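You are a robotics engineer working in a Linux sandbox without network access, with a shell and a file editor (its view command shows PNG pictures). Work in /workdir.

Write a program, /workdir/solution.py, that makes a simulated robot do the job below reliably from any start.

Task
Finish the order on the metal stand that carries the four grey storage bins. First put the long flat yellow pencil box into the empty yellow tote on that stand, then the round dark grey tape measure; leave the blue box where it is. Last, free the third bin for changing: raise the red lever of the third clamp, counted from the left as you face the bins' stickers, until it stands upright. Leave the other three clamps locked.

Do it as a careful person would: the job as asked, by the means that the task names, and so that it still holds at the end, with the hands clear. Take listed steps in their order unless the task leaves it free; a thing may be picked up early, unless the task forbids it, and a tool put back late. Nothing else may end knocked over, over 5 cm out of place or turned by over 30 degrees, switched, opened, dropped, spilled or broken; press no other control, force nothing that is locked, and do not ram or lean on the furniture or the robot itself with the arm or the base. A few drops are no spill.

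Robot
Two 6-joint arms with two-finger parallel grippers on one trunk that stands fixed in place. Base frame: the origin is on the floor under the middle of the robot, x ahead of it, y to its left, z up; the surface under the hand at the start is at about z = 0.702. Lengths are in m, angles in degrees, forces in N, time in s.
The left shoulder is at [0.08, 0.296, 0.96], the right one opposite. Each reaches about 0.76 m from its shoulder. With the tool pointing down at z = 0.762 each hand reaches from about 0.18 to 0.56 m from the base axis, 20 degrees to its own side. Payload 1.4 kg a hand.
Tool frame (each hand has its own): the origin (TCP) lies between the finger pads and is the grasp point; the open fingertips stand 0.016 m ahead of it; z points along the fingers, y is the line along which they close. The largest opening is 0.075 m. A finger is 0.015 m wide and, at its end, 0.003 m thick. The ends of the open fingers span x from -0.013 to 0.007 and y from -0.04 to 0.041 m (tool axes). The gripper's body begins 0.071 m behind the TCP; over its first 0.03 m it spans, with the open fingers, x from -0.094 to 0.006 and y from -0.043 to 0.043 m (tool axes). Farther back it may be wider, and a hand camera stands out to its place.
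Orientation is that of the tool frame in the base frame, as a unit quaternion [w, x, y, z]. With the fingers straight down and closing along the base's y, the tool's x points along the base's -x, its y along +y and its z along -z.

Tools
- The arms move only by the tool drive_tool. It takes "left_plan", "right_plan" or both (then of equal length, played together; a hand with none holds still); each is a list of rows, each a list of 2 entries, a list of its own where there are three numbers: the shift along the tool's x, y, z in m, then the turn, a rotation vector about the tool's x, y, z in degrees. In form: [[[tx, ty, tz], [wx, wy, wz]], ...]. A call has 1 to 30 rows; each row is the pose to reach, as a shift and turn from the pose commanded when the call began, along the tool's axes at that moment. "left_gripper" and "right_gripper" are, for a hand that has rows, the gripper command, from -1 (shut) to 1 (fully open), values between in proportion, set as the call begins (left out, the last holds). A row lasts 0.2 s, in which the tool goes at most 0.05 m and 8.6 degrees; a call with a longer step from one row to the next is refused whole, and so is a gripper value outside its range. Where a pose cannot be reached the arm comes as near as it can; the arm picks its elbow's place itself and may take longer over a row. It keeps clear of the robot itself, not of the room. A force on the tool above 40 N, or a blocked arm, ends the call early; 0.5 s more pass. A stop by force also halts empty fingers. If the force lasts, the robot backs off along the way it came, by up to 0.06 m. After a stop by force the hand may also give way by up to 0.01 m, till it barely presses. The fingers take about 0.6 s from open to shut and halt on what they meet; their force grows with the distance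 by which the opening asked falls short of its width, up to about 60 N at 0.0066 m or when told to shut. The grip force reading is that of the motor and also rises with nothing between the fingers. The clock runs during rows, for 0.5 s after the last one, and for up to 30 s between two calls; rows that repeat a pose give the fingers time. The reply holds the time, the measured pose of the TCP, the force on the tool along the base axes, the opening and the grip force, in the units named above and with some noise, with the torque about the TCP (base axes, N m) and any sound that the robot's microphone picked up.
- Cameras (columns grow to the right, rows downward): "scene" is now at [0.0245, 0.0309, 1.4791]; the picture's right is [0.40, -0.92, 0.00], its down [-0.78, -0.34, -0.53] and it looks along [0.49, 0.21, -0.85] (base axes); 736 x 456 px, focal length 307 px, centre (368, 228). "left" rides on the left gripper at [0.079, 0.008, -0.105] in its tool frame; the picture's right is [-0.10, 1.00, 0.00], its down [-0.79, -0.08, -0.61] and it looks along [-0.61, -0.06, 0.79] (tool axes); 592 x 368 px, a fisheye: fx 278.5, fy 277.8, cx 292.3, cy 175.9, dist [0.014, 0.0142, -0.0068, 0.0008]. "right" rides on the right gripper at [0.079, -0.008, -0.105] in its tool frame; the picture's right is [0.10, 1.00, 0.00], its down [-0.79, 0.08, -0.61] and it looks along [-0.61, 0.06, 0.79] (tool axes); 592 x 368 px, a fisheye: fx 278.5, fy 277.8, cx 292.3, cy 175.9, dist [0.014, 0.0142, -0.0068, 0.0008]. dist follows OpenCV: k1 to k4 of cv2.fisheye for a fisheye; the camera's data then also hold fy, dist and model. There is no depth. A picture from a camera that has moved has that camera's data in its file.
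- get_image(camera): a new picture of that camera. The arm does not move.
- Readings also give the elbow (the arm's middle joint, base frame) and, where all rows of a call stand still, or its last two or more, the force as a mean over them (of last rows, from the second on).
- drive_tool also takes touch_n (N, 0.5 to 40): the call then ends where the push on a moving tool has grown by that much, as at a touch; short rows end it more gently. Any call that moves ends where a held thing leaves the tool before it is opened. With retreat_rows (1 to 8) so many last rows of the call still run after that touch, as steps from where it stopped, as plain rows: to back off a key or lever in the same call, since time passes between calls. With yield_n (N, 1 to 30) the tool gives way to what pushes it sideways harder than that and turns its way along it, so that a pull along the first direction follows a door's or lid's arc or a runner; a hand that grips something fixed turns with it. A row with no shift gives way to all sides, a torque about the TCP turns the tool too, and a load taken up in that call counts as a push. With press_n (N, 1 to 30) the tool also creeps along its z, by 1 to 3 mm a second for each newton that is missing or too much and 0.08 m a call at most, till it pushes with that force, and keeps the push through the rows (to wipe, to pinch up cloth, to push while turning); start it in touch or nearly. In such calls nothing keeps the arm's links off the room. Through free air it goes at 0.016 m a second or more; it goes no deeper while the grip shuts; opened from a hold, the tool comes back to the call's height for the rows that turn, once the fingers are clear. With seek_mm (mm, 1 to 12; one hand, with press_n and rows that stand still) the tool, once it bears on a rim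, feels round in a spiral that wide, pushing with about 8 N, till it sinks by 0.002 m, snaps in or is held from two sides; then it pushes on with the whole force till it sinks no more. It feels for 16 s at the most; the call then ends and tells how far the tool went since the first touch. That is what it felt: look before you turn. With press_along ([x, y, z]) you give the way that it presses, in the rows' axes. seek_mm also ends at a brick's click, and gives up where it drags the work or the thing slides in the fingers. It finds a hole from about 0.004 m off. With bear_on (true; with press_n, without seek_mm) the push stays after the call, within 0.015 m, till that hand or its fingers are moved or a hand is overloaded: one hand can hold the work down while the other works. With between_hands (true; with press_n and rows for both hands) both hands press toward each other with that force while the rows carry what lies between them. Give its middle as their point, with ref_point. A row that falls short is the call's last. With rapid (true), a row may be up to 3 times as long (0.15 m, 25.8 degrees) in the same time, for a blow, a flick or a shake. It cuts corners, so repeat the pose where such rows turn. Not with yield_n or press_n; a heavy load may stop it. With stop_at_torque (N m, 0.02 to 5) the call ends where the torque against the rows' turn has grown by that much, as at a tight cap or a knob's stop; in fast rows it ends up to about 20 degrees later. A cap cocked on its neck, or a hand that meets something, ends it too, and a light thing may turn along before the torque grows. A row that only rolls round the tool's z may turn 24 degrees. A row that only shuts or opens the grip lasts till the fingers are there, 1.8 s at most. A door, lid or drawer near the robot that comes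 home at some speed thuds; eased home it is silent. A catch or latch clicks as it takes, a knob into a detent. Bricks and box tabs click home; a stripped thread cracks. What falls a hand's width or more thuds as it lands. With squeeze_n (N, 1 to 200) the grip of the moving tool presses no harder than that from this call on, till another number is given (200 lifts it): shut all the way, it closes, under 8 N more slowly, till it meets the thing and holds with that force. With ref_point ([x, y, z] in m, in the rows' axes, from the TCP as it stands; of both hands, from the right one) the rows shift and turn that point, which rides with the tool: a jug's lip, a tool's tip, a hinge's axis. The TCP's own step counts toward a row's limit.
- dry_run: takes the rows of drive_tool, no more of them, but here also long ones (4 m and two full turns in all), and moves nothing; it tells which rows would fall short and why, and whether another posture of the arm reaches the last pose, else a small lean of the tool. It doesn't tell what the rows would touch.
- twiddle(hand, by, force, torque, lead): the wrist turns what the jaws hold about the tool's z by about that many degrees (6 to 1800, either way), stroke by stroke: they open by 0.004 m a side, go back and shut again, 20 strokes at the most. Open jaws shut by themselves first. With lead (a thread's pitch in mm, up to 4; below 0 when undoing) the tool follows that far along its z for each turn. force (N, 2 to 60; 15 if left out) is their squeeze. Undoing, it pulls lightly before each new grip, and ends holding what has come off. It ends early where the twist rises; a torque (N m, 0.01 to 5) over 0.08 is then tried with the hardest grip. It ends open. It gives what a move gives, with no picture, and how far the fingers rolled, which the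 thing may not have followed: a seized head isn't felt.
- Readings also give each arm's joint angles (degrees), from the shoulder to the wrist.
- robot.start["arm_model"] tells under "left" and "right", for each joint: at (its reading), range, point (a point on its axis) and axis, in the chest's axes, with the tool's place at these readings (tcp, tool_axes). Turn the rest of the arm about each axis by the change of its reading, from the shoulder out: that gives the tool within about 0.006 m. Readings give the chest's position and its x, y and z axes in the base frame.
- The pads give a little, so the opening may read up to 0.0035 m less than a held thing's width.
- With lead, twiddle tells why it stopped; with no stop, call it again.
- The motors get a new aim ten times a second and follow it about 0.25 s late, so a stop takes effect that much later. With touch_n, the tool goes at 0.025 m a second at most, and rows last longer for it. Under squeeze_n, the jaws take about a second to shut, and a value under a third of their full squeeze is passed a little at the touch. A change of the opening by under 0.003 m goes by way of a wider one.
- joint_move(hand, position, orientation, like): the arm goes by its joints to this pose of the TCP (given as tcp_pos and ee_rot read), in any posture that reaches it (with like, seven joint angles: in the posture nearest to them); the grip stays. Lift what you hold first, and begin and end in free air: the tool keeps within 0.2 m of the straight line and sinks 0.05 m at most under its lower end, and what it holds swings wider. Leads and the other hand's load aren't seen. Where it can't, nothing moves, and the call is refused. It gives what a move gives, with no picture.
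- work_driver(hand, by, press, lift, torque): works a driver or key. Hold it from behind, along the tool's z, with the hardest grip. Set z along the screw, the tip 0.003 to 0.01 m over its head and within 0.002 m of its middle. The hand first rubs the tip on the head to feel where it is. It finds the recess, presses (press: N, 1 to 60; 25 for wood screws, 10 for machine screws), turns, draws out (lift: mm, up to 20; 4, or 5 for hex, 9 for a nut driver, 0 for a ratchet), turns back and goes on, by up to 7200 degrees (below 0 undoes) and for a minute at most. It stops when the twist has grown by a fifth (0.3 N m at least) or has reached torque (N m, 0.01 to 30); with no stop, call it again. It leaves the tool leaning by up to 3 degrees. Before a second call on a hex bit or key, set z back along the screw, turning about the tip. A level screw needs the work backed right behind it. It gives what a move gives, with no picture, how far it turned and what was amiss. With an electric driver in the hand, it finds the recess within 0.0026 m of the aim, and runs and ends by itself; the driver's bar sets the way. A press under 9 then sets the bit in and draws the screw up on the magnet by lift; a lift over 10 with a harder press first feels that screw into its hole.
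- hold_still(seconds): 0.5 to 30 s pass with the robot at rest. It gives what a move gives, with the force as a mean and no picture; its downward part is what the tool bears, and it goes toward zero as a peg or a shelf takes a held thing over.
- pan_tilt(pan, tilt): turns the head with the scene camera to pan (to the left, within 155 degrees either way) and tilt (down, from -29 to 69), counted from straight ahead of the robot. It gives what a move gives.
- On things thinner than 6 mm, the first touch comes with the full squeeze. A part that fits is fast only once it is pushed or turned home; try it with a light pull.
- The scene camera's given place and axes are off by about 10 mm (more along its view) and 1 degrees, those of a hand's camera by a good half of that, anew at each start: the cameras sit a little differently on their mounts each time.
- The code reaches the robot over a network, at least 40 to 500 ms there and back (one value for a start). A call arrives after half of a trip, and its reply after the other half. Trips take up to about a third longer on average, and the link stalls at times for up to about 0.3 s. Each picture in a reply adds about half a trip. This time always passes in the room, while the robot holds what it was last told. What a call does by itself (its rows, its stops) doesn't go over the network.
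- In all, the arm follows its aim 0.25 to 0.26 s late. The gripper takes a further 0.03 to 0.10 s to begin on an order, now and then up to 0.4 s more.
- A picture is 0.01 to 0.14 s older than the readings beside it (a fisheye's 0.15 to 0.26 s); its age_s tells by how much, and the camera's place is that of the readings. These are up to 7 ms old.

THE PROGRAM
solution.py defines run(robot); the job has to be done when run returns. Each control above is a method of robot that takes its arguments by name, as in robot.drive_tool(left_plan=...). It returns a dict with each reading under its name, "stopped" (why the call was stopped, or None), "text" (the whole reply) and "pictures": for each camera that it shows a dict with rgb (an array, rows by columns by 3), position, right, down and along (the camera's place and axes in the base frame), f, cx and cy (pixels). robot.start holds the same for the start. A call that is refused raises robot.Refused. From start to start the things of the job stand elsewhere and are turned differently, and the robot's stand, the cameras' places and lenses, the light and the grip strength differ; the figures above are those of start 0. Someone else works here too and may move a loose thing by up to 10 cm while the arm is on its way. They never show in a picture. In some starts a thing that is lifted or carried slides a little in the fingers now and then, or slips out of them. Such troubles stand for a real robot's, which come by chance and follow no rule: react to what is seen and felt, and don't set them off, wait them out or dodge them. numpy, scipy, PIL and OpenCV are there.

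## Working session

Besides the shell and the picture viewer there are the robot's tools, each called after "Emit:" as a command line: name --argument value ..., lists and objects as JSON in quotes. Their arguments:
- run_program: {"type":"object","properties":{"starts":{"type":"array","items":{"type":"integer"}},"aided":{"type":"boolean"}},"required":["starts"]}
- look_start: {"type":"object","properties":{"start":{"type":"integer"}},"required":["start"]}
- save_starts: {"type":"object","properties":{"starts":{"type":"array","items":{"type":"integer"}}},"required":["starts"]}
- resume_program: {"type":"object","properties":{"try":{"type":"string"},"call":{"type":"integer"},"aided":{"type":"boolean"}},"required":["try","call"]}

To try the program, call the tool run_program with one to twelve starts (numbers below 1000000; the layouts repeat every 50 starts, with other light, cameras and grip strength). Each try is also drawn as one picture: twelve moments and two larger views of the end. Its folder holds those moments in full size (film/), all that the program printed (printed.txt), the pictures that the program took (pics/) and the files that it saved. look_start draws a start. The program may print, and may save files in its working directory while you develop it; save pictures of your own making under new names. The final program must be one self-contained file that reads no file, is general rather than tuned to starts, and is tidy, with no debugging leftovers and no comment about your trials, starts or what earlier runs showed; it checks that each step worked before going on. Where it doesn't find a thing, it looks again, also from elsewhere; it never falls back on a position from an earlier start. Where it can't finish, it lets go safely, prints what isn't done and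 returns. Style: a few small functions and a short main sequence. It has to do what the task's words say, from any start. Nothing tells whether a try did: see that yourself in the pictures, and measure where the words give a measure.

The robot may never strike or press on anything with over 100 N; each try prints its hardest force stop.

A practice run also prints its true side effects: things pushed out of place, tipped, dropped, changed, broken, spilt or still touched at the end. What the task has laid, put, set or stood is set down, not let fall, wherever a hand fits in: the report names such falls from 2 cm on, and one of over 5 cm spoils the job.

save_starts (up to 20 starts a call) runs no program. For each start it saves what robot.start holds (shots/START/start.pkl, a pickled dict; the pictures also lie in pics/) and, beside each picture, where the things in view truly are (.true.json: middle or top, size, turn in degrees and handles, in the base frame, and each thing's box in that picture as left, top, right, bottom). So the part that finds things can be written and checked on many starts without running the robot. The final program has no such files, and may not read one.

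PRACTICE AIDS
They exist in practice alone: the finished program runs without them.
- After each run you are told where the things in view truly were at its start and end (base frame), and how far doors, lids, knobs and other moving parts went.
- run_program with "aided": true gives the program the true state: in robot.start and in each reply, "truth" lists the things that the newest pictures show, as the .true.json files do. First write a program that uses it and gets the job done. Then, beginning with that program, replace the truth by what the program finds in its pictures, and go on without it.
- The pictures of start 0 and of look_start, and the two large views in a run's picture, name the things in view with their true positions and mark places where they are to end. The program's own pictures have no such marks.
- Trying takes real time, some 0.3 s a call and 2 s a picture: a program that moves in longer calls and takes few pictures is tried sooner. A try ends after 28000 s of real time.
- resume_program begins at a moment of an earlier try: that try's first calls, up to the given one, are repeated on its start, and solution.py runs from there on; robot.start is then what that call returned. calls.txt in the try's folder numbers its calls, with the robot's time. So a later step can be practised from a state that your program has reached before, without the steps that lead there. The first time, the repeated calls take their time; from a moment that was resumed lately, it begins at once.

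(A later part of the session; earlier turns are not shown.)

```bash
cd /workdir && ls && wc -l src/*.py dev/*.py && cat src/a_head.py src/b_plan.py
```

```text
dev
pics
runs
shots
solution.py
src
start0
   275 src/a_head.py
   336 src/b_plan.py
   295 src/c_vision.py
   143 src/d_arm.py
   278 src/e_job.py
    64 dev/aided_job.py
    31 dev/e1.py
    29 dev/e2.py
     9 dev/e3.py
     7 dev/ed.py
    20 dev/exp_base.py
     7 dev/extra.py
    63 dev/feas.py
    18 dev/feas2.py
    17 dev/feas3.py
    17 dev/hv.py
    43 dev/kin.py
    34 dev/load.py
    11 dev/mont.py
    12 dev/moved.py
     9 dev/park_job.py
    21 dev/picks.py
    15 dev/raw.py
    31 dev/regress.py
     7 dev/show.py
  1207 dev/solution_018.py
  1262 dev/solution_032.py
   104 dev/spy.py
    55 dev/stress.py
    14 dev/summ.py
    11 dev/t1.py
    19 dev/t10.py
     9 dev/t11.py
    21 dev/t12.py
    54 dev/t13.py
    17 dev/t14.py
    25 dev/t15.py
    18 dev/t16.py
    23 dev/t17.py
    27 dev/t2.py
    19 dev/t3.py
    10 dev/t4.py
    37 dev/t5.py
    10 dev/t6.py
    23 dev/t7.py
    23 dev/t8.py
    10 dev/t9.py
    12 dev/top.py
  4802 total
"""Packs the pencil box and the tape measure into the tote, then opens the third clamp.

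The head camera finds everything roughly and the hand cameras guide the last centimetres.
Where no one arm reaches both an item and the tote's floor, one hand sets the item down
at a spot on the stand that both reach, and the other takes it on from there.
"""
from dataclasses import dataclass, field, replace
from itertools import product

import cv2
import numpy as np
from scipy.ndimage import map_coordinates
from scipy.optimize import least_squares, minimize
from scipy.spatial.transform import Rotation

X, Y, Z = np.eye(3)
BOX, TAPE, BLUE, TOTE, HANDLE = "pencil box", "tape measure", "blue box", "tote", "red handle"

# The stand and the things on it (m).
TOP = 0.702
HALF_SIZE = {BOX: (0.09, 0.03, 0.0125), TAPE: (0.035, 0.016, 0.0335),
             BLUE: (0.05, 0.035, 0.0225), TOTE: (0.121, 0.176, 0.12), HANDLE: (0.032, 0.011, 0.006)}
TOTE_TAPER, TOTE_CORNER, TOTE_FLOOR = 0.022, 0.03, 0.005
PIVOT_HEIGHT, CLAMP_PITCH = 0.028, 0.48
OUTER_HANDLES = np.array([(-0.0765, 0.95, 0.018), (-0.0765, -0.484, 0.018)])  # in the stand's frame
PIVOT_TO_EDGE, PIVOT_TO_BINS, BIN_HEIGHT = 0.38, 0.095, 0.31
LEVER_REST, UPRIGHT, HANDLE_RADIUS = np.radians(12.6), np.radians(75), 0.08
LEVER_STROKE = [(0, 0.085, 0.022), (10, 0.085, 0.009), (20, 0.088, 0.009), (30, 0.09, 0.009),
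                (40, 0.088, 0.009), (50, 0.085, 0.009), (62, 0.08, 0.009), (75, 0.08, 0.009),
                (88, 0.08, 0.009)]  # fingertips: degrees up, m along and under it

# The arms (m, rad). Joints: swing, shoulder, elbow, wrist pitch, wrist yaw, roll.
SIDE = {"left": 1, "right": -1}
SHOULDER, UPPER, FORE, WRIST, HAND, CRANK = 0.02, 0.264, 0.2522, 0.074, 0.1664, 0.044
BEND = np.radians(13.76)
LOW, HIGH = np.radians([[-140, -30, 28, -83, -80, -113], [140, 112, 165, 83, 80, 113]])
STRETCHED = np.radians(45)  # with the elbow straighter than this, the arm is unsteady
OVERRUN = 0.06  # how far a correction may go past these limits
STIFFNESS = np.array([80, 80, 80, 10, 10, 10])  # N m per rad
NUDGE = 1e-5
NUDGES = np.vstack([np.zeros(6), NUDGE * np.eye(6)])  # for slopes by the joint angles
OPEN, FINGERTIP = 0.075, 0.016
FINGER = np.array([(-41.2, 0, -35), (-26.3, 0, -12), (-15.7, 0, 4), (-4.6, 0, 16), (7, 0, 16), (7, 2.4, 16),
                   (7, 7.3, -10.9), (7, 23.4, -49.3), (7, 23.4, -66)]) / 1000  # outline for the hand camera
HAND_CAMERA = np.array([0.079, 0, -0.105])
CRUISE = TOP + 0.33  # a height of the tool that clears the tote
REACH = 0.74  # over the stand's top, from an arm's base
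PLATE, PLATE_HALF = np.array([(0.045, 0, 0.88), (0.11, 0.415, 0.015)])  # which carries the arms
SQUEEZE = {BOX: 24, TAPE: 40}  # N; the box is of card
SLIDE = 0.04  # how far a load may slide toward the fingertips unnoticed
PUSH = 0.07  # how far a thing that cannot be gripped where it lies is pushed
ROOM = 0.045  # clearance beyond which a pose counts as quite free
EXTRA_CARRY = 3.0  # cost of one more pick and set-down, as against that of tight clearances
ON_STAND = (0.05, 0.05, 1e-4, 1e-4, 1e-4, 0.5)  # how far off a guessed pose may be (m, rad)
BY_HAND = (0.02, 0.02, 0.012, 0.05, 0.05, 0.1)


class Setback(Exception):
    """A step did not work out; the job may go on after a fresh look."""


@dataclass
class Thing:
    """A loose thing: its middle, its axes (x the long one, z up) and half its size along them."""
    name: str
    p: np.ndarray
    R: np.ndarray
    half: np.ndarray
    share: float = 0.0  # how much of its outline showed in the picture

    @property
    def yaw(self):
        return np.arctan2(self.R[1, 0], self.R[0, 0])

    @property
    def tipped(self):
        return self.half[2] != HALF_SIZE[self.name][2]


class Stand:
    """The stand's frame: its origin is the third lever's pivot, its x points to the bins."""

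    def __init__(self, x, y, yaw):
        self.p, self.yaw, self.R = np.array([x, y, TOP + PIVOT_HEIGHT]), yaw, turn("Z", yaw)

    def at(self, local):
        return self.p + local @ self.R.T

    def local(self, points):
        return (points - self.p) @ self.R

    def from_edge(self, points):
        return self.local(points)[..., 0] + PIVOT_TO_EDGE

    def side_of(self, hand):
        """1 if that arm stands to the left of the third lever, else -1."""
        return 1 if self.local(arm_base(hand))[1] > 0 else -1


@dataclass
class Scene:
    """What is known of the stand, the tote and the small things."""
    stand: Stand = None
    tote: Thing = None
    items: dict = field(default_factory=dict)
    mishaps: list = field(default_factory=list)  # postures at which a pick or a set-down failed

    def without(self, name):
        return replace(self, items={n: t for n, t in self.items.items() if n != name})

    def in_tote(self, place):
        return outside_tote(place[:3], self.tote) < 0


# ---------------------------------------------------------------- geometry

def turn(axes, *angles):
    """Rotation matrices from turns about the named moving axes."""
    angles = np.stack(np.broadcast_arrays(*angles), -1)
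    return Rotation.from_euler(axes, angles.reshape(-1, len(axes))).as_matrix().reshape(
        angles.shape[:-1] + (3, 3))


def grid(*ranges):
    return np.array(list(product(*ranges)), float)


def apply(R, v):
    return np.einsum("...ij,...j->...i", R, v)


def dot(a, b):
    return (a * b).sum(-1)


def norm(v):
    return np.sqrt(dot(v, v))


BALL = np.vstack([np.eye(3), -np.eye(3), grid(*[(-0.58, 0.58)] * 3)])


def resting(name, x, y, yaw):
    half = np.array(HALF_SIZE[name])
    return Thing(name, np.array([x, y, TOP + half[2]]), turn("Z", yaw), half)


def lever_point(stand, angle, radius, under=0.0):
    """A point so far along the lever and so far under it, the lever raised by this angle."""
    local = -np.multiply.outer(radius, X) - np.multiply.outer(under, Z)
    return stand.at(apply(turn("Y", angle + LEVER_REST), local))


def handle_at(stand, angle=0.0):
    return Thing(HANDLE, lever_point(stand, angle, HANDLE_RADIUS), turn("ZY", stand.yaw, angle + LEVER_REST),
                 np.array(HALF_SIZE[HANDLE]))


def arm_base(hand):
    return np.array([0.06, 0.3 * SIDE[hand], 0.96])


def forward(hand, q):
    """Tool position, tool axes and the centres of balls that cover the forearm and wrist."""
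    swing, shoulder, elbow, pitch, yaw, roll = np.moveaxis(q, -1, 0)[..., None]
    out = np.cos(swing) * X + np.sin(swing) * Y

    def way(angle):
        return out * np.sin(angle) + Z * np.cos(angle)

    link, under = way(shoulder + elbow + pitch), way(shoulder + elbow + pitch + np.pi / 2)
    knuckle = (arm_base(hand) + SHOULDER * out + UPPER * way(shoulder)
               + FORE * way(shoulder + elbow - BEND))
    wrist = knuckle + WRIST * link
    z = link * np.cos(yaw) + np.cross(Z, out) * np.sin(yaw)
    x = under * np.cos(roll) + np.cross(z, under) * np.sin(roll)
    balls = [knuckle - back * way(shoulder + elbow) for back in (0.2, 0.15, 0.1, 0.05, 0)]
    balls += [wrist, wrist - 0.06 * under, knuckle - 0.04 * under + 0.02 * link]
    return wrist + HAND * z + CRANK * x, np.stack([x, np.cross(z, x), z], -1), np.stack(balls, -2)


ARM_RADII = [0.032, 0.03, 0.03, 0.03, 0.042, 0.035, 0.04, 0.035]


def inverse(hand, p, R):
    """Joint angles for tool poses; a pose out of reach gives angles beyond the limits."""
    x, z = R[..., 0], R[..., 2]
    wrist = p - HAND * z - CRANK * x - arm_base(hand)
    swing = np.arctan2(wrist[..., 1], wrist[..., 0])
    out = np.cos(swing)[..., None] * X + np.sin(swing)[..., None] * Y
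    slope = np.arctan2(dot(z, out), z[..., 2]) % (2 * np.pi)
    u = dot(wrist, out) - SHOULDER - WRIST * np.sin(slope)
    v = wrist[..., 2] - WRIST * np.cos(slope)
    fold = np.arccos(np.clip((u * u + v * v - UPPER ** 2 - FORE ** 2) / (2 * UPPER * FORE), -1, 1))
    shoulder = np.arctan2(u, v) - np.arctan2(FORE * np.sin(fold), UPPER + FORE * np.cos(fold))
    under = out * np.cos(slope)[..., None] - Z * np.sin(slope)[..., None]
    yaw = np.arcsin(np.clip(dot(z, np.cross(Z, out)), -1, 1))
    roll = np.arctan2(dot(x, np.cross(z, under)), dot(x, under))
    return np.stack([swing, shoulder, fold + BEND, slope - shoulder - fold - BEND, yaw, roll], -1)


def reachable(q, spare=0.0):
    return ((q >= LOW + spare) & (q <= HIGH - spare)).all(-1)


def limited(q):
    return np.clip(q, LOW - OVERRUN, HIGH + OVERRUN)


def shifted(hand, q, by):
    """Joint angles that put the tool so far from where these angles put it."""
    p, R, _ = forward(hand, q)
    return limited(inverse(hand, p + by, R))


def hand_balls(gap):
    """Balls (x, y, z, radius) in the tool frame that cover the gripper at this opening."""
    balls = [(0.088, 0, -0.117, 0.022), (0.05, 0, -0.12, 0.016), (0.01, 0, -0.12, 0.022),
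             (-0.044, 0, -0.11, 0.033), (-0.078, 0, -0.08, 0.016)]
    for side in (-1, 1):
        y = side * gap / 2
        balls += [(-0.003, y, 0.01, 0.006), (-0.012, y, -0.018, 0.014), (-0.03, y, -0.045, 0.02)]
        balls += [(x, side * max(gap / 2 + 0.014, 0.032), -0.066, 0.012) for x in (-0.082, -0.003)]
    return np.array(balls)


def thing_balls(thing):
    """Balls that fill a thing, in the frame that its pose is given in."""
    radius = thing.half.min()
    along = np.linspace(-1, 1, int(thing.half[0] / 0.016) + 1)
    inner = np.unique(grid(along, (-1, 1), (-1, 1)) * (thing.half - radius), axis=0)
    return np.c_[thing.p + inner @ thing.R.T, np.full(len(inner), radius)]


def box_distance(local, half):
    beyond = np.abs(local) - half
    return norm(np.maximum(beyond, 0)) + np.minimum(beyond.max(-1), 0)


def outside_tote(points, tote):
    """Level distance from the tote's wall, below zero within it."""
    inset = np.clip(1 - (points[..., 2:] - TOP) / (2 * tote.half[2]), 0, 1) * TOTE_TAPER
    local = ((points - tote.p) @ tote.R)[..., :2]
    return box_distance(local, tote.half[:2] - inset - TOTE_CORNER) - TOTE_CORNER


def clearance(points, radii, scene):
    """Free room round the balls of one body, which has to be on one side of the tote's wall.

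    Room to low things, which are passed slowly, counts double.
    """
    x, y, z = np.moveaxis(scene.stand.local(points) + PIVOT_HEIGHT * Z, -1, 0)
    wall, over = outside_tote(points, scene.tote), z - 2 * scene.tote.half[2]
    side = np.sign(np.take_along_axis(wall, z.argmin(-1)[..., None], -1))
    tote = np.where(over > 0, np.hypot(wall, over), np.maximum(side * wall, over))
    bins = np.maximum(PIVOT_TO_BINS - x, z - BIN_HEIGHT)
    beside = (y + CLAMP_PITCH / 2) % CLAMP_PITCH - CLAMP_PITCH / 2
    low = [box_distance(np.stack([x, beside, z], -1), (0.11, 0.015, 0.06))]
    low += [box_distance((points - t.p) @ t.R, t.half) for t in scene.items.values()]
    plate = box_distance(np.maximum(points - PLATE, (-np.inf, -np.inf, 0)), PLATE_HALF)  # and all under it
    return np.minimum(np.min([tote, bins, plate], 0) - radii, 2 * (np.min(low, 0) - radii))


def body(hand, q, balls):
    """Centres and radii of the arm's balls and of the given ones, which ride with the tool."""
    p, R, arm = forward(hand, q)
    riding = p[..., None, :] + balls[:, :3] @ np.swapaxes(R, -1, -2)
    return np.concatenate([arm, riding], -2), np.r_[ARM_RADII, balls[:, 3]]


def crowding(room):
    """The cost of having only so much clearance."""
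    return np.where(room > 0.003, (np.maximum(ROOM - room, 0) / 0.02) ** 3, np.inf)


# ---------------------------------------------------------------- planning

def densify(path, step=0.04):
    """The same joint path in steps of at most so many radians."""
    legs = [np.linspace(a, b, int(np.abs(b - a).max() / step) + 2)[1:]
            for a, b in zip(path[:-1], path[1:])]
    return np.vstack([path[0], *legs])


def resample(path, along, at):
    return np.stack([np.interp(at, along, joint) for joint in path.T], -1)


def reach(hand, p, R):
    """Joint angles for a tool pose, the tool leaning outward as far as the arm needs."""
    swing = inverse(hand, p, R)[0]
    options = inverse(hand, p, turn("ZYZ", swing, -np.radians(np.arange(0, 70, 0.5)), -swing) @ R)
    excess = np.maximum(np.maximum(options - HIGH, LOW - options), 0)[:, :5].sum(1)
    return limited(options[excess.argmin()])


def climb(hand, q, height):
    """Joint path straight up to a height."""
    p, R, _ = forward(hand, q)
    return [q] + [reach(hand, np.r_[p[:2], z], R) for z in np.arange(height, p[2] + 0.003, -0.02)[::-1]]


def resting_posture(hand, aside):
    """A posture out of the head's sight of a stand that lies so many degrees toward this arm's side."""
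    return np.radians([(70 + np.clip(aside, 0, 65)) * SIDE[hand], 5, 85, 65, 0, 0])


def waiting_posture(hand, stand):
    """A posture to one side that keeps a load over the stand."""
    across = stand.local(arm_base(hand))[1] + 0.15 * SIDE[hand]
    p = stand.at(np.array([0.14 - PIVOT_TO_EDGE, across, CRUISE - stand.p[2]]))
    return reach(hand, p, turn("ZY", stand.yaw, np.radians(160)))


def lookout(hand, place):
    """A posture high over the stand from which the hand's camera looks down on this place."""
    way = place - arm_base(hand)
    q = np.radians(grid((-20, -10, 0, 10, 20), range(-20, 56, 5), range(32, 120, 5), (60, 70, 80),
                        (-25, 0, 25), (-100, -50, 0, 50, 100)))
    q[:, 0] += np.arctan2(way[1], way[0])
    p, R, _ = forward(hand, q)
    sight = place - p - apply(R, HAND_CAMERA)
    off_centre = (dot(sight, R[..., 0]) / norm(sight) + 0.4) ** 2 + (dot(sight, R[..., 1]) / norm(sight)) ** 4
    return q[(off_centre + 30 * (p[:, 2] - CRUISE) ** 2 + 10 * norm(sight[:, :2]) ** 2).argmin()]


def travel_room(hand, q, balls, scene):
    points, radii = body(hand, q, balls)
    return np.minimum(clearance(points, radii, scene), 1.5 * (points[..., 2] - radii - TOP))


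def relax(hand, path, balls, scene):
    """Shortens a joint path while pushing it away from the obstacles."""
    along = np.r_[0, np.cumsum(norm(np.diff(forward(hand, path)[0], axis=0)) + 0.002)]
    path = resample(path, along, np.linspace(0, along[-1], int(along[-1] / 0.025) + 4))
    weight, unit = np.array([12, 12, 8, 4, 4, 1.2]), 0.05

    def cost(flat):
        q = flat.reshape(-1, 6) * unit
        lack = np.maximum(ROOM + 0.01 - travel_room(hand, q + NUDGES[:, None], balls, scene), 0)
        near = ((lack / 0.03) ** 3).sum(-1)
        steps = np.diff(np.vstack([path[0], q, path[-1]]), axis=0)
        slope = (near[1:] - near[0]).T / NUDGE - 2 * weight * np.diff(steps, axis=0)
        return near[0].sum() + (weight * steps ** 2).sum(), slope.ravel() * unit

    best = minimize(cost, path[1:-1].ravel() / unit, jac=True, method="L-BFGS-B",
                    bounds=list(zip(LOW / unit, HIGH / unit)) * (len(path) - 2), options={"maxiter": 60})
    return densify(np.vstack([path[0], best.x.reshape(-1, 6) * unit, path[-1]]))


def route(hand, start, goal, balls, scene):
    """A clear joint path: low and direct if there is room, else over the tote's rim."""

    def spare(path):
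        room = travel_room(hand, path, balls, scene).min(-1)
        return room.min() - min(room[0], room[-1], 0.03)

    paths = []
    for height in (0, TOP + 0.18, TOP + 0.38):
        paths.append(densify(climb(hand, start, height) + climb(hand, goal, height)[::-1]))
        paths.append(relax(hand, paths[-1], balls, scene))
        if spare(paths[-1]) > -0.004:
            return paths[-1]
    best = max(paths, key=spare)
    if spare(best) < -0.02:
        raise Setback("no clear way for the arm")
    return best


def grips_for(thing):
    """Ways to hold a thing from above: tool positions and axes in its frame, and their costs."""
    shifts = (-0.04, -0.02, 0, 0.02, 0.04) if thing.half[0] > 0.06 else (0,)
    shift, lean = grid(shifts, np.radians(range(-35, 36, 7))).T
    cost = (shift / 0.025) ** 2 + (lean / 0.6) ** 2
    return shift[:, None] * X + 0.005 * Z, turn("Y", np.pi + lean), cost


def release_gap(thing):
    return min(2 * thing.half[1] + 0.016, OPEN)


def tips_below(R, gap):
    """How far the lower fingertip hangs under the grasp point."""
    return np.abs(R[..., 2, :]) @ (0.007, gap / 2, FINGERTIP)


def holding_poses(thing, spots, grip_p, grip_R):
    """Tool poses (grips by spots) that hold the thing at spots (x, y, floor, yaw, bank, cost)."""
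    axes = turn("ZX", spots[:, 3], spots[:, 4])
    p = spots[:, :3] + thing.half[2] * Z + apply(axes, grip_p[:, None])
    R = axes @ grip_R[:, None]
    too_low = np.maximum(spots[:, 2] + tips_below(R, release_gap(thing)) + 0.001 - p[..., 2], 0)
    return p + too_low[..., None] * axes[..., 2], R


def spot_costs(hand, thing, spots, grip_p, grip_R, gap, scene):
    """How hard it is to hold the thing with each grip at each spot; infinite if impossible."""
    p, R = holding_poses(thing, spots, grip_p, grip_R)
    q = inverse(hand, p, R)
    able = reachable(q, 0.07)
    points, radii = body(hand, q[able], hand_balls(gap))
    above = np.where(radii > 0.01, 3 * (points[..., 2] - radii - TOP), 1)
    cost = np.full(able.shape, np.inf)
    cost[able] = crowding(np.minimum(clearance(points, radii, scene), above).min(-1))
    cost += (np.maximum(STRETCHED - q[..., 2], 0) / 0.12) ** 2
    return cost + spots[:, 5] + sum(1.5 * np.exp(-(norm(q - bad) / 0.15) ** 2) for bad in scene.mishaps)


def footprints(thing, spots):
    """The thing's balls as it rests at each spot."""
    balls = thing_balls(replace(thing, p=thing.half[2] * Z, R=np.eye(3)))
    return spots[:, None, :3] + apply(turn("Z", spots[:, 3])[:, None], balls[:, :3]), balls[:, 3]


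def free_spots(thing, spots, scene):
    """Those spots at which the thing has room, the cramped ones at a higher cost."""
    spots[:, 5] += crowding(clearance(*footprints(thing, spots), scene).min(-1) + 0.005)
    return spots[np.isfinite(spots[:, 5])]


def pick_spots(thing):
    """Where the thing lies, with the twists and banks that the closing jaws can take up."""
    twists, steepest = ((-0.35, 0, 0.35), 0.55) if thing.half[1] < 0.02 else ((0,), 0.32)
    flip, twist, bank = grid((0, np.pi), twists, np.linspace(-steepest, steepest, 15)).T
    cost = (twist / 0.2) ** 2 + (2.5 * bank / steepest) ** 2
    return np.c_[np.tile(thing.p - thing.half[2] * Z, (len(cost), 1)), thing.yaw + flip + twist, bank, cost]


def varied(thing, spots):
    """The spots also half a turn round, and with the thing banked a little."""
    flip, bank = grid((0, np.pi), (-0.12, 0, 0.12)).T
    change = np.c_[np.zeros((len(flip), 3)), flip, bank, (bank * thing.half[2] / 0.0025) ** 2]
    return (spots + change[:, None]).reshape(-1, 6)


def least_by_spot(cost):
    """The least cost at each spot, out of the costs of all grips at the varied spots."""
    return np.min(np.split(cost.min(0), 6), 0)


def tote_spots(thing, scene):
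    """Free spots on the tote's floor, and at a higher cost on the pencil box if that lies there."""
    x, y, yaw = grid(np.linspace(-0.06, 0.06, 9), np.linspace(-0.1, 0.1, 9),
                     np.radians(range(0, 180, 15))).T
    places = scene.tote.p[:2] + np.c_[x, y] @ scene.tote.R[:2, :2].T
    spots = [np.c_[places, 0 * x + TOP + TOTE_FLOOR, scene.tote.yaw + yaw, 0 * x, 0 * x]]
    box = scene.items.get(BOX)
    if box and scene.in_tote(box.p) and not box.tipped:
        spots += [np.r_[box.p + box.R @ (along, 0, box.half[2] + 0.002), box.yaw + twist, 0, 2 + abs(twist)]
                  for along, twist in grid(np.linspace(-0.05, 0.05, 5), np.radians(range(-90, 90, 15)))]
    return free_spots(thing, np.vstack(spots), scene)


def leave_room(thing, spots, later, scene):
    """Adds to each spot in the tote the cost of setting a later thing down beside it."""
    others = tote_spots(later, scene)
    grip_p, grip_R, grip_cost = grips_for(later)
    cost = [spot_costs(hand, later, varied(later, others), grip_p, grip_R, release_gap(later), scene)
            + grip_cost[:, None] for hand in SIDE]
    cost = least_by_spot(np.vstack(cost))
    others, cost = others[cost < 10], cost[cost < 10]
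    points, radii = footprints(replace(later, half=later.half + 0.012 * Y), others)
    for spot in spots:
        local = ((points - spot[:3]) @ turn("Z", spot[3]))[..., :2]
        room = (box_distance(local, thing.half[:2]) - radii).min(-1)
        spot[5] += (cost + crowding(2 * room)).min(initial=12)
    return spots


def stand_spots(thing, hands, scene):
    """Free spots on the front of the stand's top, in the head's sight and in these hands' reach."""
    spots = grid(np.arange(0.05, 0.2, 0.02) - PIVOT_TO_EDGE, np.arange(-0.5, 0.7, 0.025), [-PIVOT_HEIGHT],
                 scene.stand.yaw + np.radians(range(0, 180, 20)), [0], [0])
    spots[:, :3] = scene.stand.at(spots[:, :3])
    for hand in hands:
        spots = spots[norm(spots[:, :2] - arm_base(hand)[:2]) < REACH]
    points, radii = footprints(thing, spots)
    spots[:, 5] = (norm(spots[:, :2] - thing.p[:2])
                   + 0.5 * crowding((scene.stand.from_edge(points) - radii).min(-1) - 0.005))
    in_sight = box_distance((points - PLATE)[..., :2], 1.4 * PLATE_HALF[:2]) > 0.03
    return free_spots(thing, spots[(in_sight & (outside_tote(points, scene.tote) > 0)).all(-1)], scene)


def relay_spots(thing, taker, goals, scene):
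    """Spots on the stand from which the taker's hand can bring the thing on to the goals."""
    spots = stand_spots(thing, SIDE, scene)
    grip_p, grip_R, cost = grips_for(thing)
    cost = cost + spot_costs(taker, thing, goals, grip_p, grip_R, release_gap(thing), scene).min(1)
    onward = cost[:, None] + spot_costs(taker, thing, varied(thing, spots), grip_p, grip_R, OPEN, scene)
    spots[:, 5] = least_by_spot(onward) + EXTRA_CARRY
    return varied(thing, spots[np.isfinite(spots[:, 5])])


@dataclass
class Move:
    """One carry: the hand, its grip, and the spots where it picks the thing up and sets it down."""
    thing: Thing
    hand: str
    grip_p: np.ndarray
    grip_R: np.ndarray
    origin: np.ndarray
    goal: np.ndarray
    cost: float

    def pose(self, spot):
        p, R = holding_poses(self.thing, spot[None], self.grip_p, self.grip_R)
        return p[0, 0], R[0, 0]


def easiest_carry(hand, thing, goals, scene):
    grip_p, grip_R, grip_cost = grips_for(thing)
    origins = pick_spots(thing)
    pick = spot_costs(hand, thing, origins, grip_p, grip_R, OPEN, scene)
    place = spot_costs(hand, thing, goals, grip_p, grip_R, release_gap(thing), scene)
    total = grip_cost + pick.min(1) + place.min(1, initial=np.inf)
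    g = total.argmin()
    goal = goals[place[g].argmin()] if len(goals) else None
    return Move(thing, hand, grip_p[[g]], grip_R[[g]], origins[pick[g].argmin()], goal, total[g])


def resting_spot(move, scene):
    """A spot on the stand at which to give up a carry."""
    spots = varied(move.thing, stand_spots(move.thing, [move.hand], scene))
    spots = np.vstack([np.r_[move.origin[:5], 10], spots])
    return spots[spot_costs(move.hand, move.thing, spots, move.grip_p, move.grip_R, OPEN, scene).argmin()]


def toward_tote(name, scene, later):
    """The easiest carry of a thing into the tote, or else to within the other hand's reach."""
    thing, rest = scene.items[name], scene.without(name)
    goals = tote_spots(thing, rest)
    if later:
        goals = leave_room(thing, goals, resting(later, 0, 0, 0), rest)
    goals = varied(thing, goals)
    moves = [easiest_carry(hand, thing, spots, rest)
             for hand, other in (("left", "right"), ("right", "left"))
             for spots in (goals, relay_spots(thing, other, goals, rest))]
    return min(moves, key=lambda move: move.cost)


def plan_move(name, scene, later):
    """The next carry for the named thing; where the later one is in its way, that goes aside."""
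    move = toward_tote(name, scene, later)
    if later in scene.items and move.cost > 3 * EXTRA_CARRY:
        freed = toward_tote(name, scene.without(later), later)
        if freed.cost + 1.5 * EXTRA_CARRY < move.cost:
            thing, rest = scene.items[later], scene.without(later)
            spots = stand_spots(thing, ["right"], rest)
            for busy in (freed.origin, freed.goal):
                spots = spots[norm(spots[:, :2] - busy[:2]) > 0.17]
            spots[:, 5] += sum(norm(spots[:, :2] - other.p[:2]) < 0.12 for other in rest.items.values())
            aside = easiest_carry("right", thing, varied(thing, spots), rest)
            if aside.cost + freed.cost + EXTRA_CARRY < move.cost:
                return aside
    return move


def plan_push(thing, scene):
    """The hand and the two postures between which shut fingertips push a thing into the open."""
    rest, options = scene.without(thing.name), []
    R = turn("ZYZ", *np.radians(grid(range(0, 360, 30), (130, 145, 160, 175), range(0, 360, 30))).T)
    for hand, angle in product(SIDE, np.radians(range(0, 360, 30))):
        way = turn("Z", thing.yaw + angle) @ X
        spots = np.array([np.r_[thing.p[:2] + d * way[:2], TOP, thing.yaw] for d in np.linspace(0, PUSH, 5)])
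        points, radii = footprints(thing, spots)
        to_edge = scene.stand.from_edge(points) - radii
        room = np.minimum(clearance(points, radii, rest), to_edge).min(-1)
        if room.min() < min(room[0] - 0.015, 0.01) or to_edge[-1].min() < 0.01:
            continue
        behind = 0.025 + 1 / np.abs(way @ thing.R / thing.half).max()
        tips = np.array([spots[0, :3] - behind * way, spots[-1, :3] - (behind - 0.02) * way]) + 0.008 * Z
        q = inverse(hand, tips[:, None] - FINGERTIP * R[..., 2], R)
        cost = np.where(reachable(q, 0.07).all(0), 2 * R[:, 2, 2] - 50 * min(room[-1], 0.1), np.inf)
        for postures, obstacles in zip(q, (scene, rest)):
            cost += 0.3 * crowding(clearance(*body(hand, postures, hand_balls(0)), obstacles).min(-1))
        options.append((cost.min() + np.sin(2 * angle) ** 2, hand, q[:, cost.argmin()]))
    cost, hand, path = min(options, key=lambda option: option[0], default=(np.inf, None, None))
    if not np.isfinite(cost):
        raise Setback(f"neither hand gets at the {thing.name}")
    return hand, path


def plan_stroke(hand, scene):
    """Joint path that takes the shut fingertips under the third lever and up, and its cost."""
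    angle, radius, under = np.transpose(LEVER_STROKE)
    stand, side = scene.stand, scene.stand.side_of(hand)
    tips = lever_point(stand, np.radians(angle), radius, under) - 0.006 * side * stand.R @ Y
    heading, slope, roll = np.radians(grid(range(-5, 86, 5), range(10, 46, 5), range(-135, 136, 15))).T
    R = turn("ZYZ", stand.yaw - side * heading, np.pi / 2 + slope, roll)
    entry = tips[0] - 0.05 * turn("Z", stand.yaw - side * heading) @ X
    total, paths = np.zeros(1), None
    for tip in np.broadcast_arrays(entry, *tips):
        q = inverse(hand, tip - FINGERTIP * R[..., 2], R)
        able = reachable(q, 0.07)
        q = q[able]
        points, radii = body(hand, q, hand_balls(0))
        far = norm(points - tip[able, None]) > 0.06
        room = np.minimum(clearance(points, radii, scene), 2 * (points[..., 2] - radii - TOP))
        cost = crowding(np.where(far, room, 1).min(-1)) + (slope[able] / 0.5) ** 2
        q, cost = q[np.isfinite(cost)], cost[np.isfinite(cost)]
        if not len(q):
            return None, np.inf
        if paths is None:
            total, paths = cost, q[:, None]
            continue
        ways = total + 30 * norm(q[:, None] - paths[:, -1]) ** 2
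        total = ways.min(1) + cost
        paths = np.concatenate([paths[ways.argmin(1)], q[:, None]], 1)
    return paths[total.argmin()], total.min()
```

```bash
cd /workdir && cat src/c_vision.py
```

```text
# ---------------------------------------------------------------- vision

class Camera:
    """A picture's camera; mount is the shift and turn by which it sits off its given place."""

    def __init__(self, picture, mount):
        axes = np.stack([picture["right"], picture["down"], picture["along"]], 1)
        self.place = picture["position"] + axes @ mount[:3]
        self.axes = axes @ cv2.Rodrigues(mount[3:])[0]
        self.focal = np.array([picture["f"], picture.get("fy", picture["f"])])
        self.centre = np.array([picture["cx"], picture["cy"]]) - 0.5
        self.bend = np.r_[picture["dist"][::-1], 1] if picture.get("model") == "fisheye" else None

    def pixels(self, points):
        local = (points - self.place) @ self.axes
        if self.bend is None:
            scale = 1 / np.maximum(local[..., 2], 0.01)
        else:
            off = norm(local[..., :2]) + 1e-9
            angle = np.arctan2(off, local[..., 2])
            scale = angle * np.polyval(self.bend, angle ** 2) / off
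        return self.centre + self.focal * local[..., :2] * scale[..., None]

    def scale(self, points):
        """Pixels to the metre at these points."""
        return self.focal[0] / norm(points - self.place)

    def at_height(self, pixels, z):
        flat = (pixels - self.centre) / self.focal
        off = angle = norm(flat)[..., None] + 1e-9
        for _ in range(4):
            angle = np.arctan(off) if self.bend is None else off / np.polyval(self.bend, angle ** 2)
        rays = np.concatenate([flat / off * np.sin(angle), np.cos(angle)], -1) @ self.axes.T
        return self.place + rays * (z - self.place[2]) / np.minimum(rays[..., 2:], -1e-3)


class View(Camera):
    """A camera with its picture, the colour cast taken out, and a mask of what is hidden in it."""

    def __init__(self, picture, mount=np.zeros(6)):
        super().__init__(picture, mount)
        self.picture = picture
        rgb = cv2.GaussianBlur(picture["rgb"].astype(np.float32), (0, 0), 0.7) + 1
        grey = rgb[(rgb.min(-1) > 0.75 * rgb.max(-1)) & (rgb.max(-1) < 245)
                   & (rgb[..., 1] > np.percentile(rgb[..., 1], 75))]
        self.rgb = rgb / (np.median(grey / grey.mean(-1, keepdims=True), 0) if len(grey) > 10000 else 1)
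        self.hidden = np.ones(rgb.shape[:2], np.uint8)
        self.hidden[3:-3, 3:-3] = 0

    def cue(self, name):
        """An image in which the named thing is brighter than its surroundings, by about one."""
        r, g, b = np.moveaxis(self.rgb, -1, 0)
        if name == TAPE:
            light = self.rgb.max(-1) + np.maximum(r - b, 0)
            return -np.log(np.minimum(light, np.percentile(light, 78)) + 5)
        if name == BOX:
            return 5 * np.maximum(np.minimum(r - b, 1.5 * (g - b)), -5) / np.percentile(g, 85)
        colours = {TOTE: np.minimum(r, g) - b, BLUE: 2.5 * (b - r), HANDLE: r - g - 2 * np.maximum(g - b, 0)}
        return np.clip(2.2 * colours[name] / (self.rgb.mean(-1) + 15), 0, 1)

    def cover(self, points, margin=1):
        """A mask of the convex shape that these points span."""
        chords = np.linspace(points[:, None], points, 5).reshape(-1, 3)
        hull = cv2.convexHull(np.clip(self.pixels(chords), -2000, 2000).round().astype(np.int32))
        mask = cv2.fillConvexPoly(np.zeros_like(self.hidden), hull, 1)
        return cv2.polylines(mask, [hull], True, 1, 2 * margin - 1)


def sample(image, pixels):
    return map_coordinates(image, [pixels[..., 1], pixels[..., 0]], order=1, mode="nearest")


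def contrast(cue, pixels, outward, span=1.5):
    return sample(cue, pixels - span * outward) - sample(cue, pixels + span * outward)


def corners(thing):
    """Points that span a thing's shape."""
    local = grid((-1, 1), (-1, 1), (-1, 1)) * thing.half
    if thing.name == TAPE:
        arc = np.linspace(0, np.pi, 11)
        arch = np.vstack([np.c_[np.cos(arc), np.sin(arc)], grid((-1, 1), [-0.7]), grid((-0.8, 0.8), [-1])])
        local = np.array([(x, side, z) for x, z in arch for side in (-1, 1)])
        local = local[:, [0, 1, 2] if thing.half[2] > thing.half[1] else [0, 2, 1]] * thing.half
    if thing.name == TOTE:
        local[:, :2] -= np.sign(local[:, :2]) * (TOTE_CORNER + TOTE_TAPER * (local[:, 2:] < 0))
        local = (local[:, None] + TOTE_CORNER * turn("Z", np.arange(16) * np.pi / 8) @ X).reshape(-1, 3)
    return thing.p + local @ thing.R.T


def trace(camera, line, count):
    """Points spread along a line as the camera sees it, and the way across it in the picture."""
    along = np.r_[0, np.cumsum(norm(np.diff(camera.pixels(line), axis=0)))]
    at = (np.arange(count) + 0.5) / count * along[-1]
    points = resample(line, along, at)
    way = camera.pixels(resample(line, along, at + 0.05)) - camera.pixels(points)
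    return points, way[:, ::-1] * (1, -1) / (norm(way)[:, None] + 1e-9)


def outline(camera, thing, count=90):
    """Points along a thing's outline, and the way outward in the picture."""
    points = corners(thing)
    sight = points - camera.place
    axis = (sight / norm(sight)[:, None]).mean(0)
    across = np.cross(axis, camera.axes[:, 0])
    flat = sight @ np.c_[np.cross(across, axis), across] / np.maximum(sight @ axis, 0.01)[:, None]
    ring = cv2.convexHull(flat.astype(np.float32), returnPoints=False).ravel()
    return trace(camera, points[np.r_[ring, ring[0]]], count)


def tape_likeness(view, cue, tape):
    """What speaks for a tape measure within this outline (a light hub) less what does not (yellow)."""
    long, wide, high = tape.R.T
    face, up = (high, wide) if tape.tipped else (wide, high)
    angles = np.arange(12)[:, None] * np.pi / 6
    facing = face @ (view.place - tape.p) / norm(view.place - tape.p)
    ring = tape.p + tape.half.min() * face * np.sign(facing)
    ring = ring + 0.022 * (np.cos(angles) * long + np.sin(angles) * up)
    case = sample(cue, view.pixels(tape.p + 0.7 * (corners(tape) - tape.p)))
    hub = np.percentile(case, 70) - np.percentile(sample(cue, view.pixels(ring)), 70)
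    inside = view.cover(tape.p + 0.8 * (corners(tape) - tape.p))
    yellow = inside & (view.hidden == 0) & (view.cue(TOTE) > 0.4)
    return min(0.5 * hub, 0.1 + 0.4 * abs(facing)) - 2 * yellow.sum() / (inside.sum() + 1)


def fit(view, cue, guess, doubt, reaches):
    """Draws a thing's outline onto the edges in the picture.

    doubt is how far the guess may be off (shift in m, then turn in rad) and reaches how many
    pixels to search in each round.
    """
    change, thing = np.zeros(6), guess

    def moved(change):
        shift, spin = (change * doubt).reshape(2, 3)
        return replace(guess, p=guess.p + shift, R=cv2.Rodrigues(spin)[0] @ guess.R)

    def misses(change):
        trial = moved(change)
        return dot(view.pixels(trial.p + local @ trial.R.T) - edges, outward)

    for reach in reaches:
        points, outward = outline(view, thing)
        pixels, local = view.pixels(points), (points - thing.p) @ thing.R
        offsets = np.linspace(-reach, reach, 41)
        probes = pixels[:, None] + offsets[:, None] * outward[:, None]
        steps = contrast(cue, probes, outward[:, None]) * (sample(view.hidden, probes) == 0)
        edges = pixels + offsets[(steps * (1 - 0.5 * (offsets / reach) ** 2)).argmax(1), None] * outward
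        weight = np.clip((steps.max(1) - 0.08) / 0.25, 0, 1) * (sample(view.hidden, pixels) == 0)
        for _ in range(3):
            miss = misses(change)
            slope = np.stack([misses(change + step) - miss for step in 1e-3 * np.eye(6)]) / 1e-3
            pull = slope * weight / (1 + (3 * miss / reach) ** 2) / (2 + reach / 2) ** 2
            change = change - np.linalg.solve(pull @ slope.T + np.eye(6), pull @ miss + change)
        thing = moved(change)
    points, outward = outline(view, thing)
    pixels = view.pixels(points)
    steps = contrast(cue, pixels, outward, max(0.0025 * view.scale(thing.p), 1.5))
    found = np.where(sample(view.hidden, pixels), 0.3, np.tanh(steps / 0.5))
    return replace(thing, share=found.mean() + (tape_likeness(view, cue, thing) if thing.name == TAPE else 0))


def locate(view, guesses, spread, doubt, cue=None):
    """The thing that shows best within spread metres of any of these guesses, or None."""
    if not guesses:
        return None
    cue = view.cue(guesses[0].name) if cue is None else cue
    shifts = grid(*[np.linspace(-spread, spread, 25)] * 2, (-0.012, 0, 0.012) if doubt is BY_HAND else [0])
    blur = max(spread / 15 * view.scale(guesses[0].p), 0.8)
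    slopes = np.array(np.gradient(cv2.GaussianBlur(cue, (0, 0), blur))[::-1])
    slopes *= (view.hidden == 0) / np.sqrt((slopes ** 2).sum(0) + (0.1 / blur) ** 2)
    ranked = [(0, guesses[0])]
    for guess in guesses:
        points, outward = outline(view, guess, 60)
        pixels = view.pixels(points + shifts[:, None])
        rise = sample(slopes[0], pixels) @ outward[:, 0] + sample(slopes[1], pixels) @ outward[:, 1]
        ranked.append((rise.min(), replace(guess, p=guess.p + shifts[rise.argmin()])))
    ranked.sort(key=lambda entry: entry[0])
    fits = [fit(view, cue, guess, doubt, np.geomspace(5 * blur, 2, 5)) for tipped in (False, True)
            for guess in [guess for _, guess in ranked if guess.tipped == tipped][:4]]
    thing = max(fits, key=lambda thing: thing.share - 0.1 * thing.tipped)
    return thing if thing.share > (0.33 if thing.name == TOTE else 0.42) else None


def blobs(view, mask, height, least_area):
    """Where the patches of a mask lie, taken to be at that height; the largest first."""
    _, _, stats, centres = cv2.connectedComponentsWithStats(mask.astype(np.uint8))
    places = view.at_height(centres[1:], height)
    areas = stats[1:, cv2.CC_STAT_AREA] * ((places - view.place) @ view.axes[:, 2] / view.focal[0]) ** 2
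    return [places[i] for i in np.argsort(-areas) if areas[i] > least_area]


def red_handles(views):
    """The red handles that show whole in these views, each as picture, pixel and rough place."""
    for view in views:
        for place in blobs(view, view.cue(HANDLE) > 0.9, TOP + PIVOT_HEIGHT + OUTER_HANDLES[0, 2], 6e-4):
            rim = view.pixels(place + BALL * (0.04, 0.04, 0))
            if norm(place[:2]) < 1.7 and not sample(view.hidden, rim).any():
                yield view.picture, view.pixels(place), place


def stand_between(first, last):
    """The x, y and yaw of a stand whose outer handles lie at these places."""
    yaw = np.arctan2(last[0] - first[0], first[1] - last[1])
    return np.r_[((first + last) / 2 - turn("Z", yaw) @ OUTER_HANDLES.mean(0))[:2], yaw]


def calibrate_head(views):
    """The head camera's mount and the stand, or no stand if an outer handle shows too seldom."""
    seen, span = list(red_handles(views)), norm(OUTER_HANDLES[0] - OUTER_HANDLES[1])
    guesses = [stand_between(first, last) for (_, _, first), (_, _, last) in product(seen, seen)
               if abs(norm(first - last) - span) < 0.12 and np.cross(last, first)[2] > 0]
    rough = np.median(guesses or [np.zeros(3)], 0)
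    marks = [[(picture, pixel, handle) for picture, pixel, place in seen
              if norm(Stand(*rough).at(handle) - place) < 0.13] for handle in OUTER_HANDLES]
    if not guesses or min(map(len, marks)) < 3:
        return np.zeros(6), None

    def misses(x):
        off = [Camera(picture, x[:6]).pixels(Stand(*x[6:]).at(handle)) - pixel
               for picture, pixel, handle in marks[0] + marks[1]]
        return np.r_[np.ravel(off), 0.2 * x[:6] / (0.01, 0.01, 0.02, 0.02, 0.02, 0.02)]

    best = least_squares(misses, np.r_[np.zeros(6), rough], loss="soft_l1", f_scale=0.4, x_scale=0.01).x
    return best[:6], Stand(*best[6:])


def finger_lines(p, R, gap):
    return [p + ((FINGER + gap / 2 * Y) * (1, side, 1))[::side] @ R.T for side in (-1, 1)]


MOUNT_SHIFTS = grid(*[np.arange(-0.0168, 0.017, 0.0012)] * 3)


def finger_match(picture, p, R):
    """How well the open fingers show where they should, for each shift of the hand camera."""
    view, score = View(picture), 0
    for line in finger_lines(p, R, OPEN):
        points, outward = trace(view, line, 30)
        pixels = view.pixels(points - (MOUNT_SHIFTS @ view.axes.T)[:, None])
        score += np.tanh(contrast(view.cue(TAPE), pixels, outward) / 0.5).sum(1)
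    return score


def rough_places(view, name, region):
    """Where patches with the named thing's colour lie in this region, if seen steeply enough."""
    cue, half = view.cue(name), HALF_SIZE[name]
    size = int(view.focal[0] * 0.02 / (view.place[2] - TOP)) | 1
    if name in (BOX, TAPE):
        cue = cv2.morphologyEx(cue, cv2.MORPH_TOPHAT, np.ones((5 * size, 5 * size)))
    cue = cue * (region & (view.hidden == 0))
    if name == TAPE:
        cue = cv2.blur(cue, (2 * size + 1, 2 * size + 1))  # face on, only a thin ring of it is dark
    mask = (cue > (0.3 if name in (BOX, TAPE) else 0.5)).astype(np.uint8)
    mask = cv2.morphologyEx(mask, cv2.MORPH_CLOSE, np.ones((size, size)))
    places = blobs(view, mask, TOP + half[2], 0.5 * half[0] * half[1])
    return [place for place in places if norm(place - view.place) < 1.7 * (view.place[2] - TOP)]


def ways_to_lie(name, places, yaw=0.0):
    """Guesses at these places: upright or tipped on its side, and turned any way from this yaw."""
    long, wide, high = HALF_SIZE[name]
    ways = [((long, wide, high), twist) for twist in range(-90, 90, 9)]
    if name in (BOX, TAPE):
        ways += [((long, high, wide), twist * (2 if name == TAPE else 1)) for twist in range(-90, 90, 9)]
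    return [Thing(name, np.r_[place[:2], TOP + half[2]], turn("Z", yaw + np.radians(twist)), np.array(half))
            for place, (half, twist) in product(places, ways)]


def find_things(view, stand, names):
    """Those of the named things that show on the stand's top."""
    top = view.cover(stand.at(grid((0.01 - PIVOT_TO_EDGE, 0), (-0.65, 0.8), (-PIVOT_HEIGHT, 0.02))))
    clamp = grid((-0.045, 0.1), (-0.022, 0.022), (-PIVOT_HEIGHT, 0.02))
    clamps = np.max([view.cover(stand.at(clamp + number * CLAMP_PITCH * Y)) for number in range(-1, 3)], 0)
    region, things = top & (1 - clamps), {}
    for name in names:
        places = rough_places(view, name, region)[:1 if name == TOTE else 3]
        thing = locate(view, ways_to_lie(name, places), 0.6 * max(HALF_SIZE[name]) + 0.01, ON_STAND)
        if not thing or name == TAPE and sample(clamps, view.pixels(thing.p[None])).any():
            continue
        things[name] = thing
        region &= 1 - view.cover(corners(thing), 2)
        if name == TOTE:
            view.hidden |= view.cover(corners(thing), 3)
    return things


def find_in_tote(view, scene, names):
    """Those of the named things that a view from above shows on the tote's floor."""
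    places = scene.tote.p + grid((-0.035, 0.035), (-0.08, 0, 0.08), [0]) @ scene.tote.R.T
    cues = {BOX: 1.5 * np.log(view.rgb[..., 0] + 5), TAPE: view.cue(TAPE)}
    things = [locate(view, ways_to_lie(name, places), 0.05, BY_HAND, cues[name]) for name in names]
    return {thing.name: thing for thing in things if thing and scene.in_tote(thing.p)}
```

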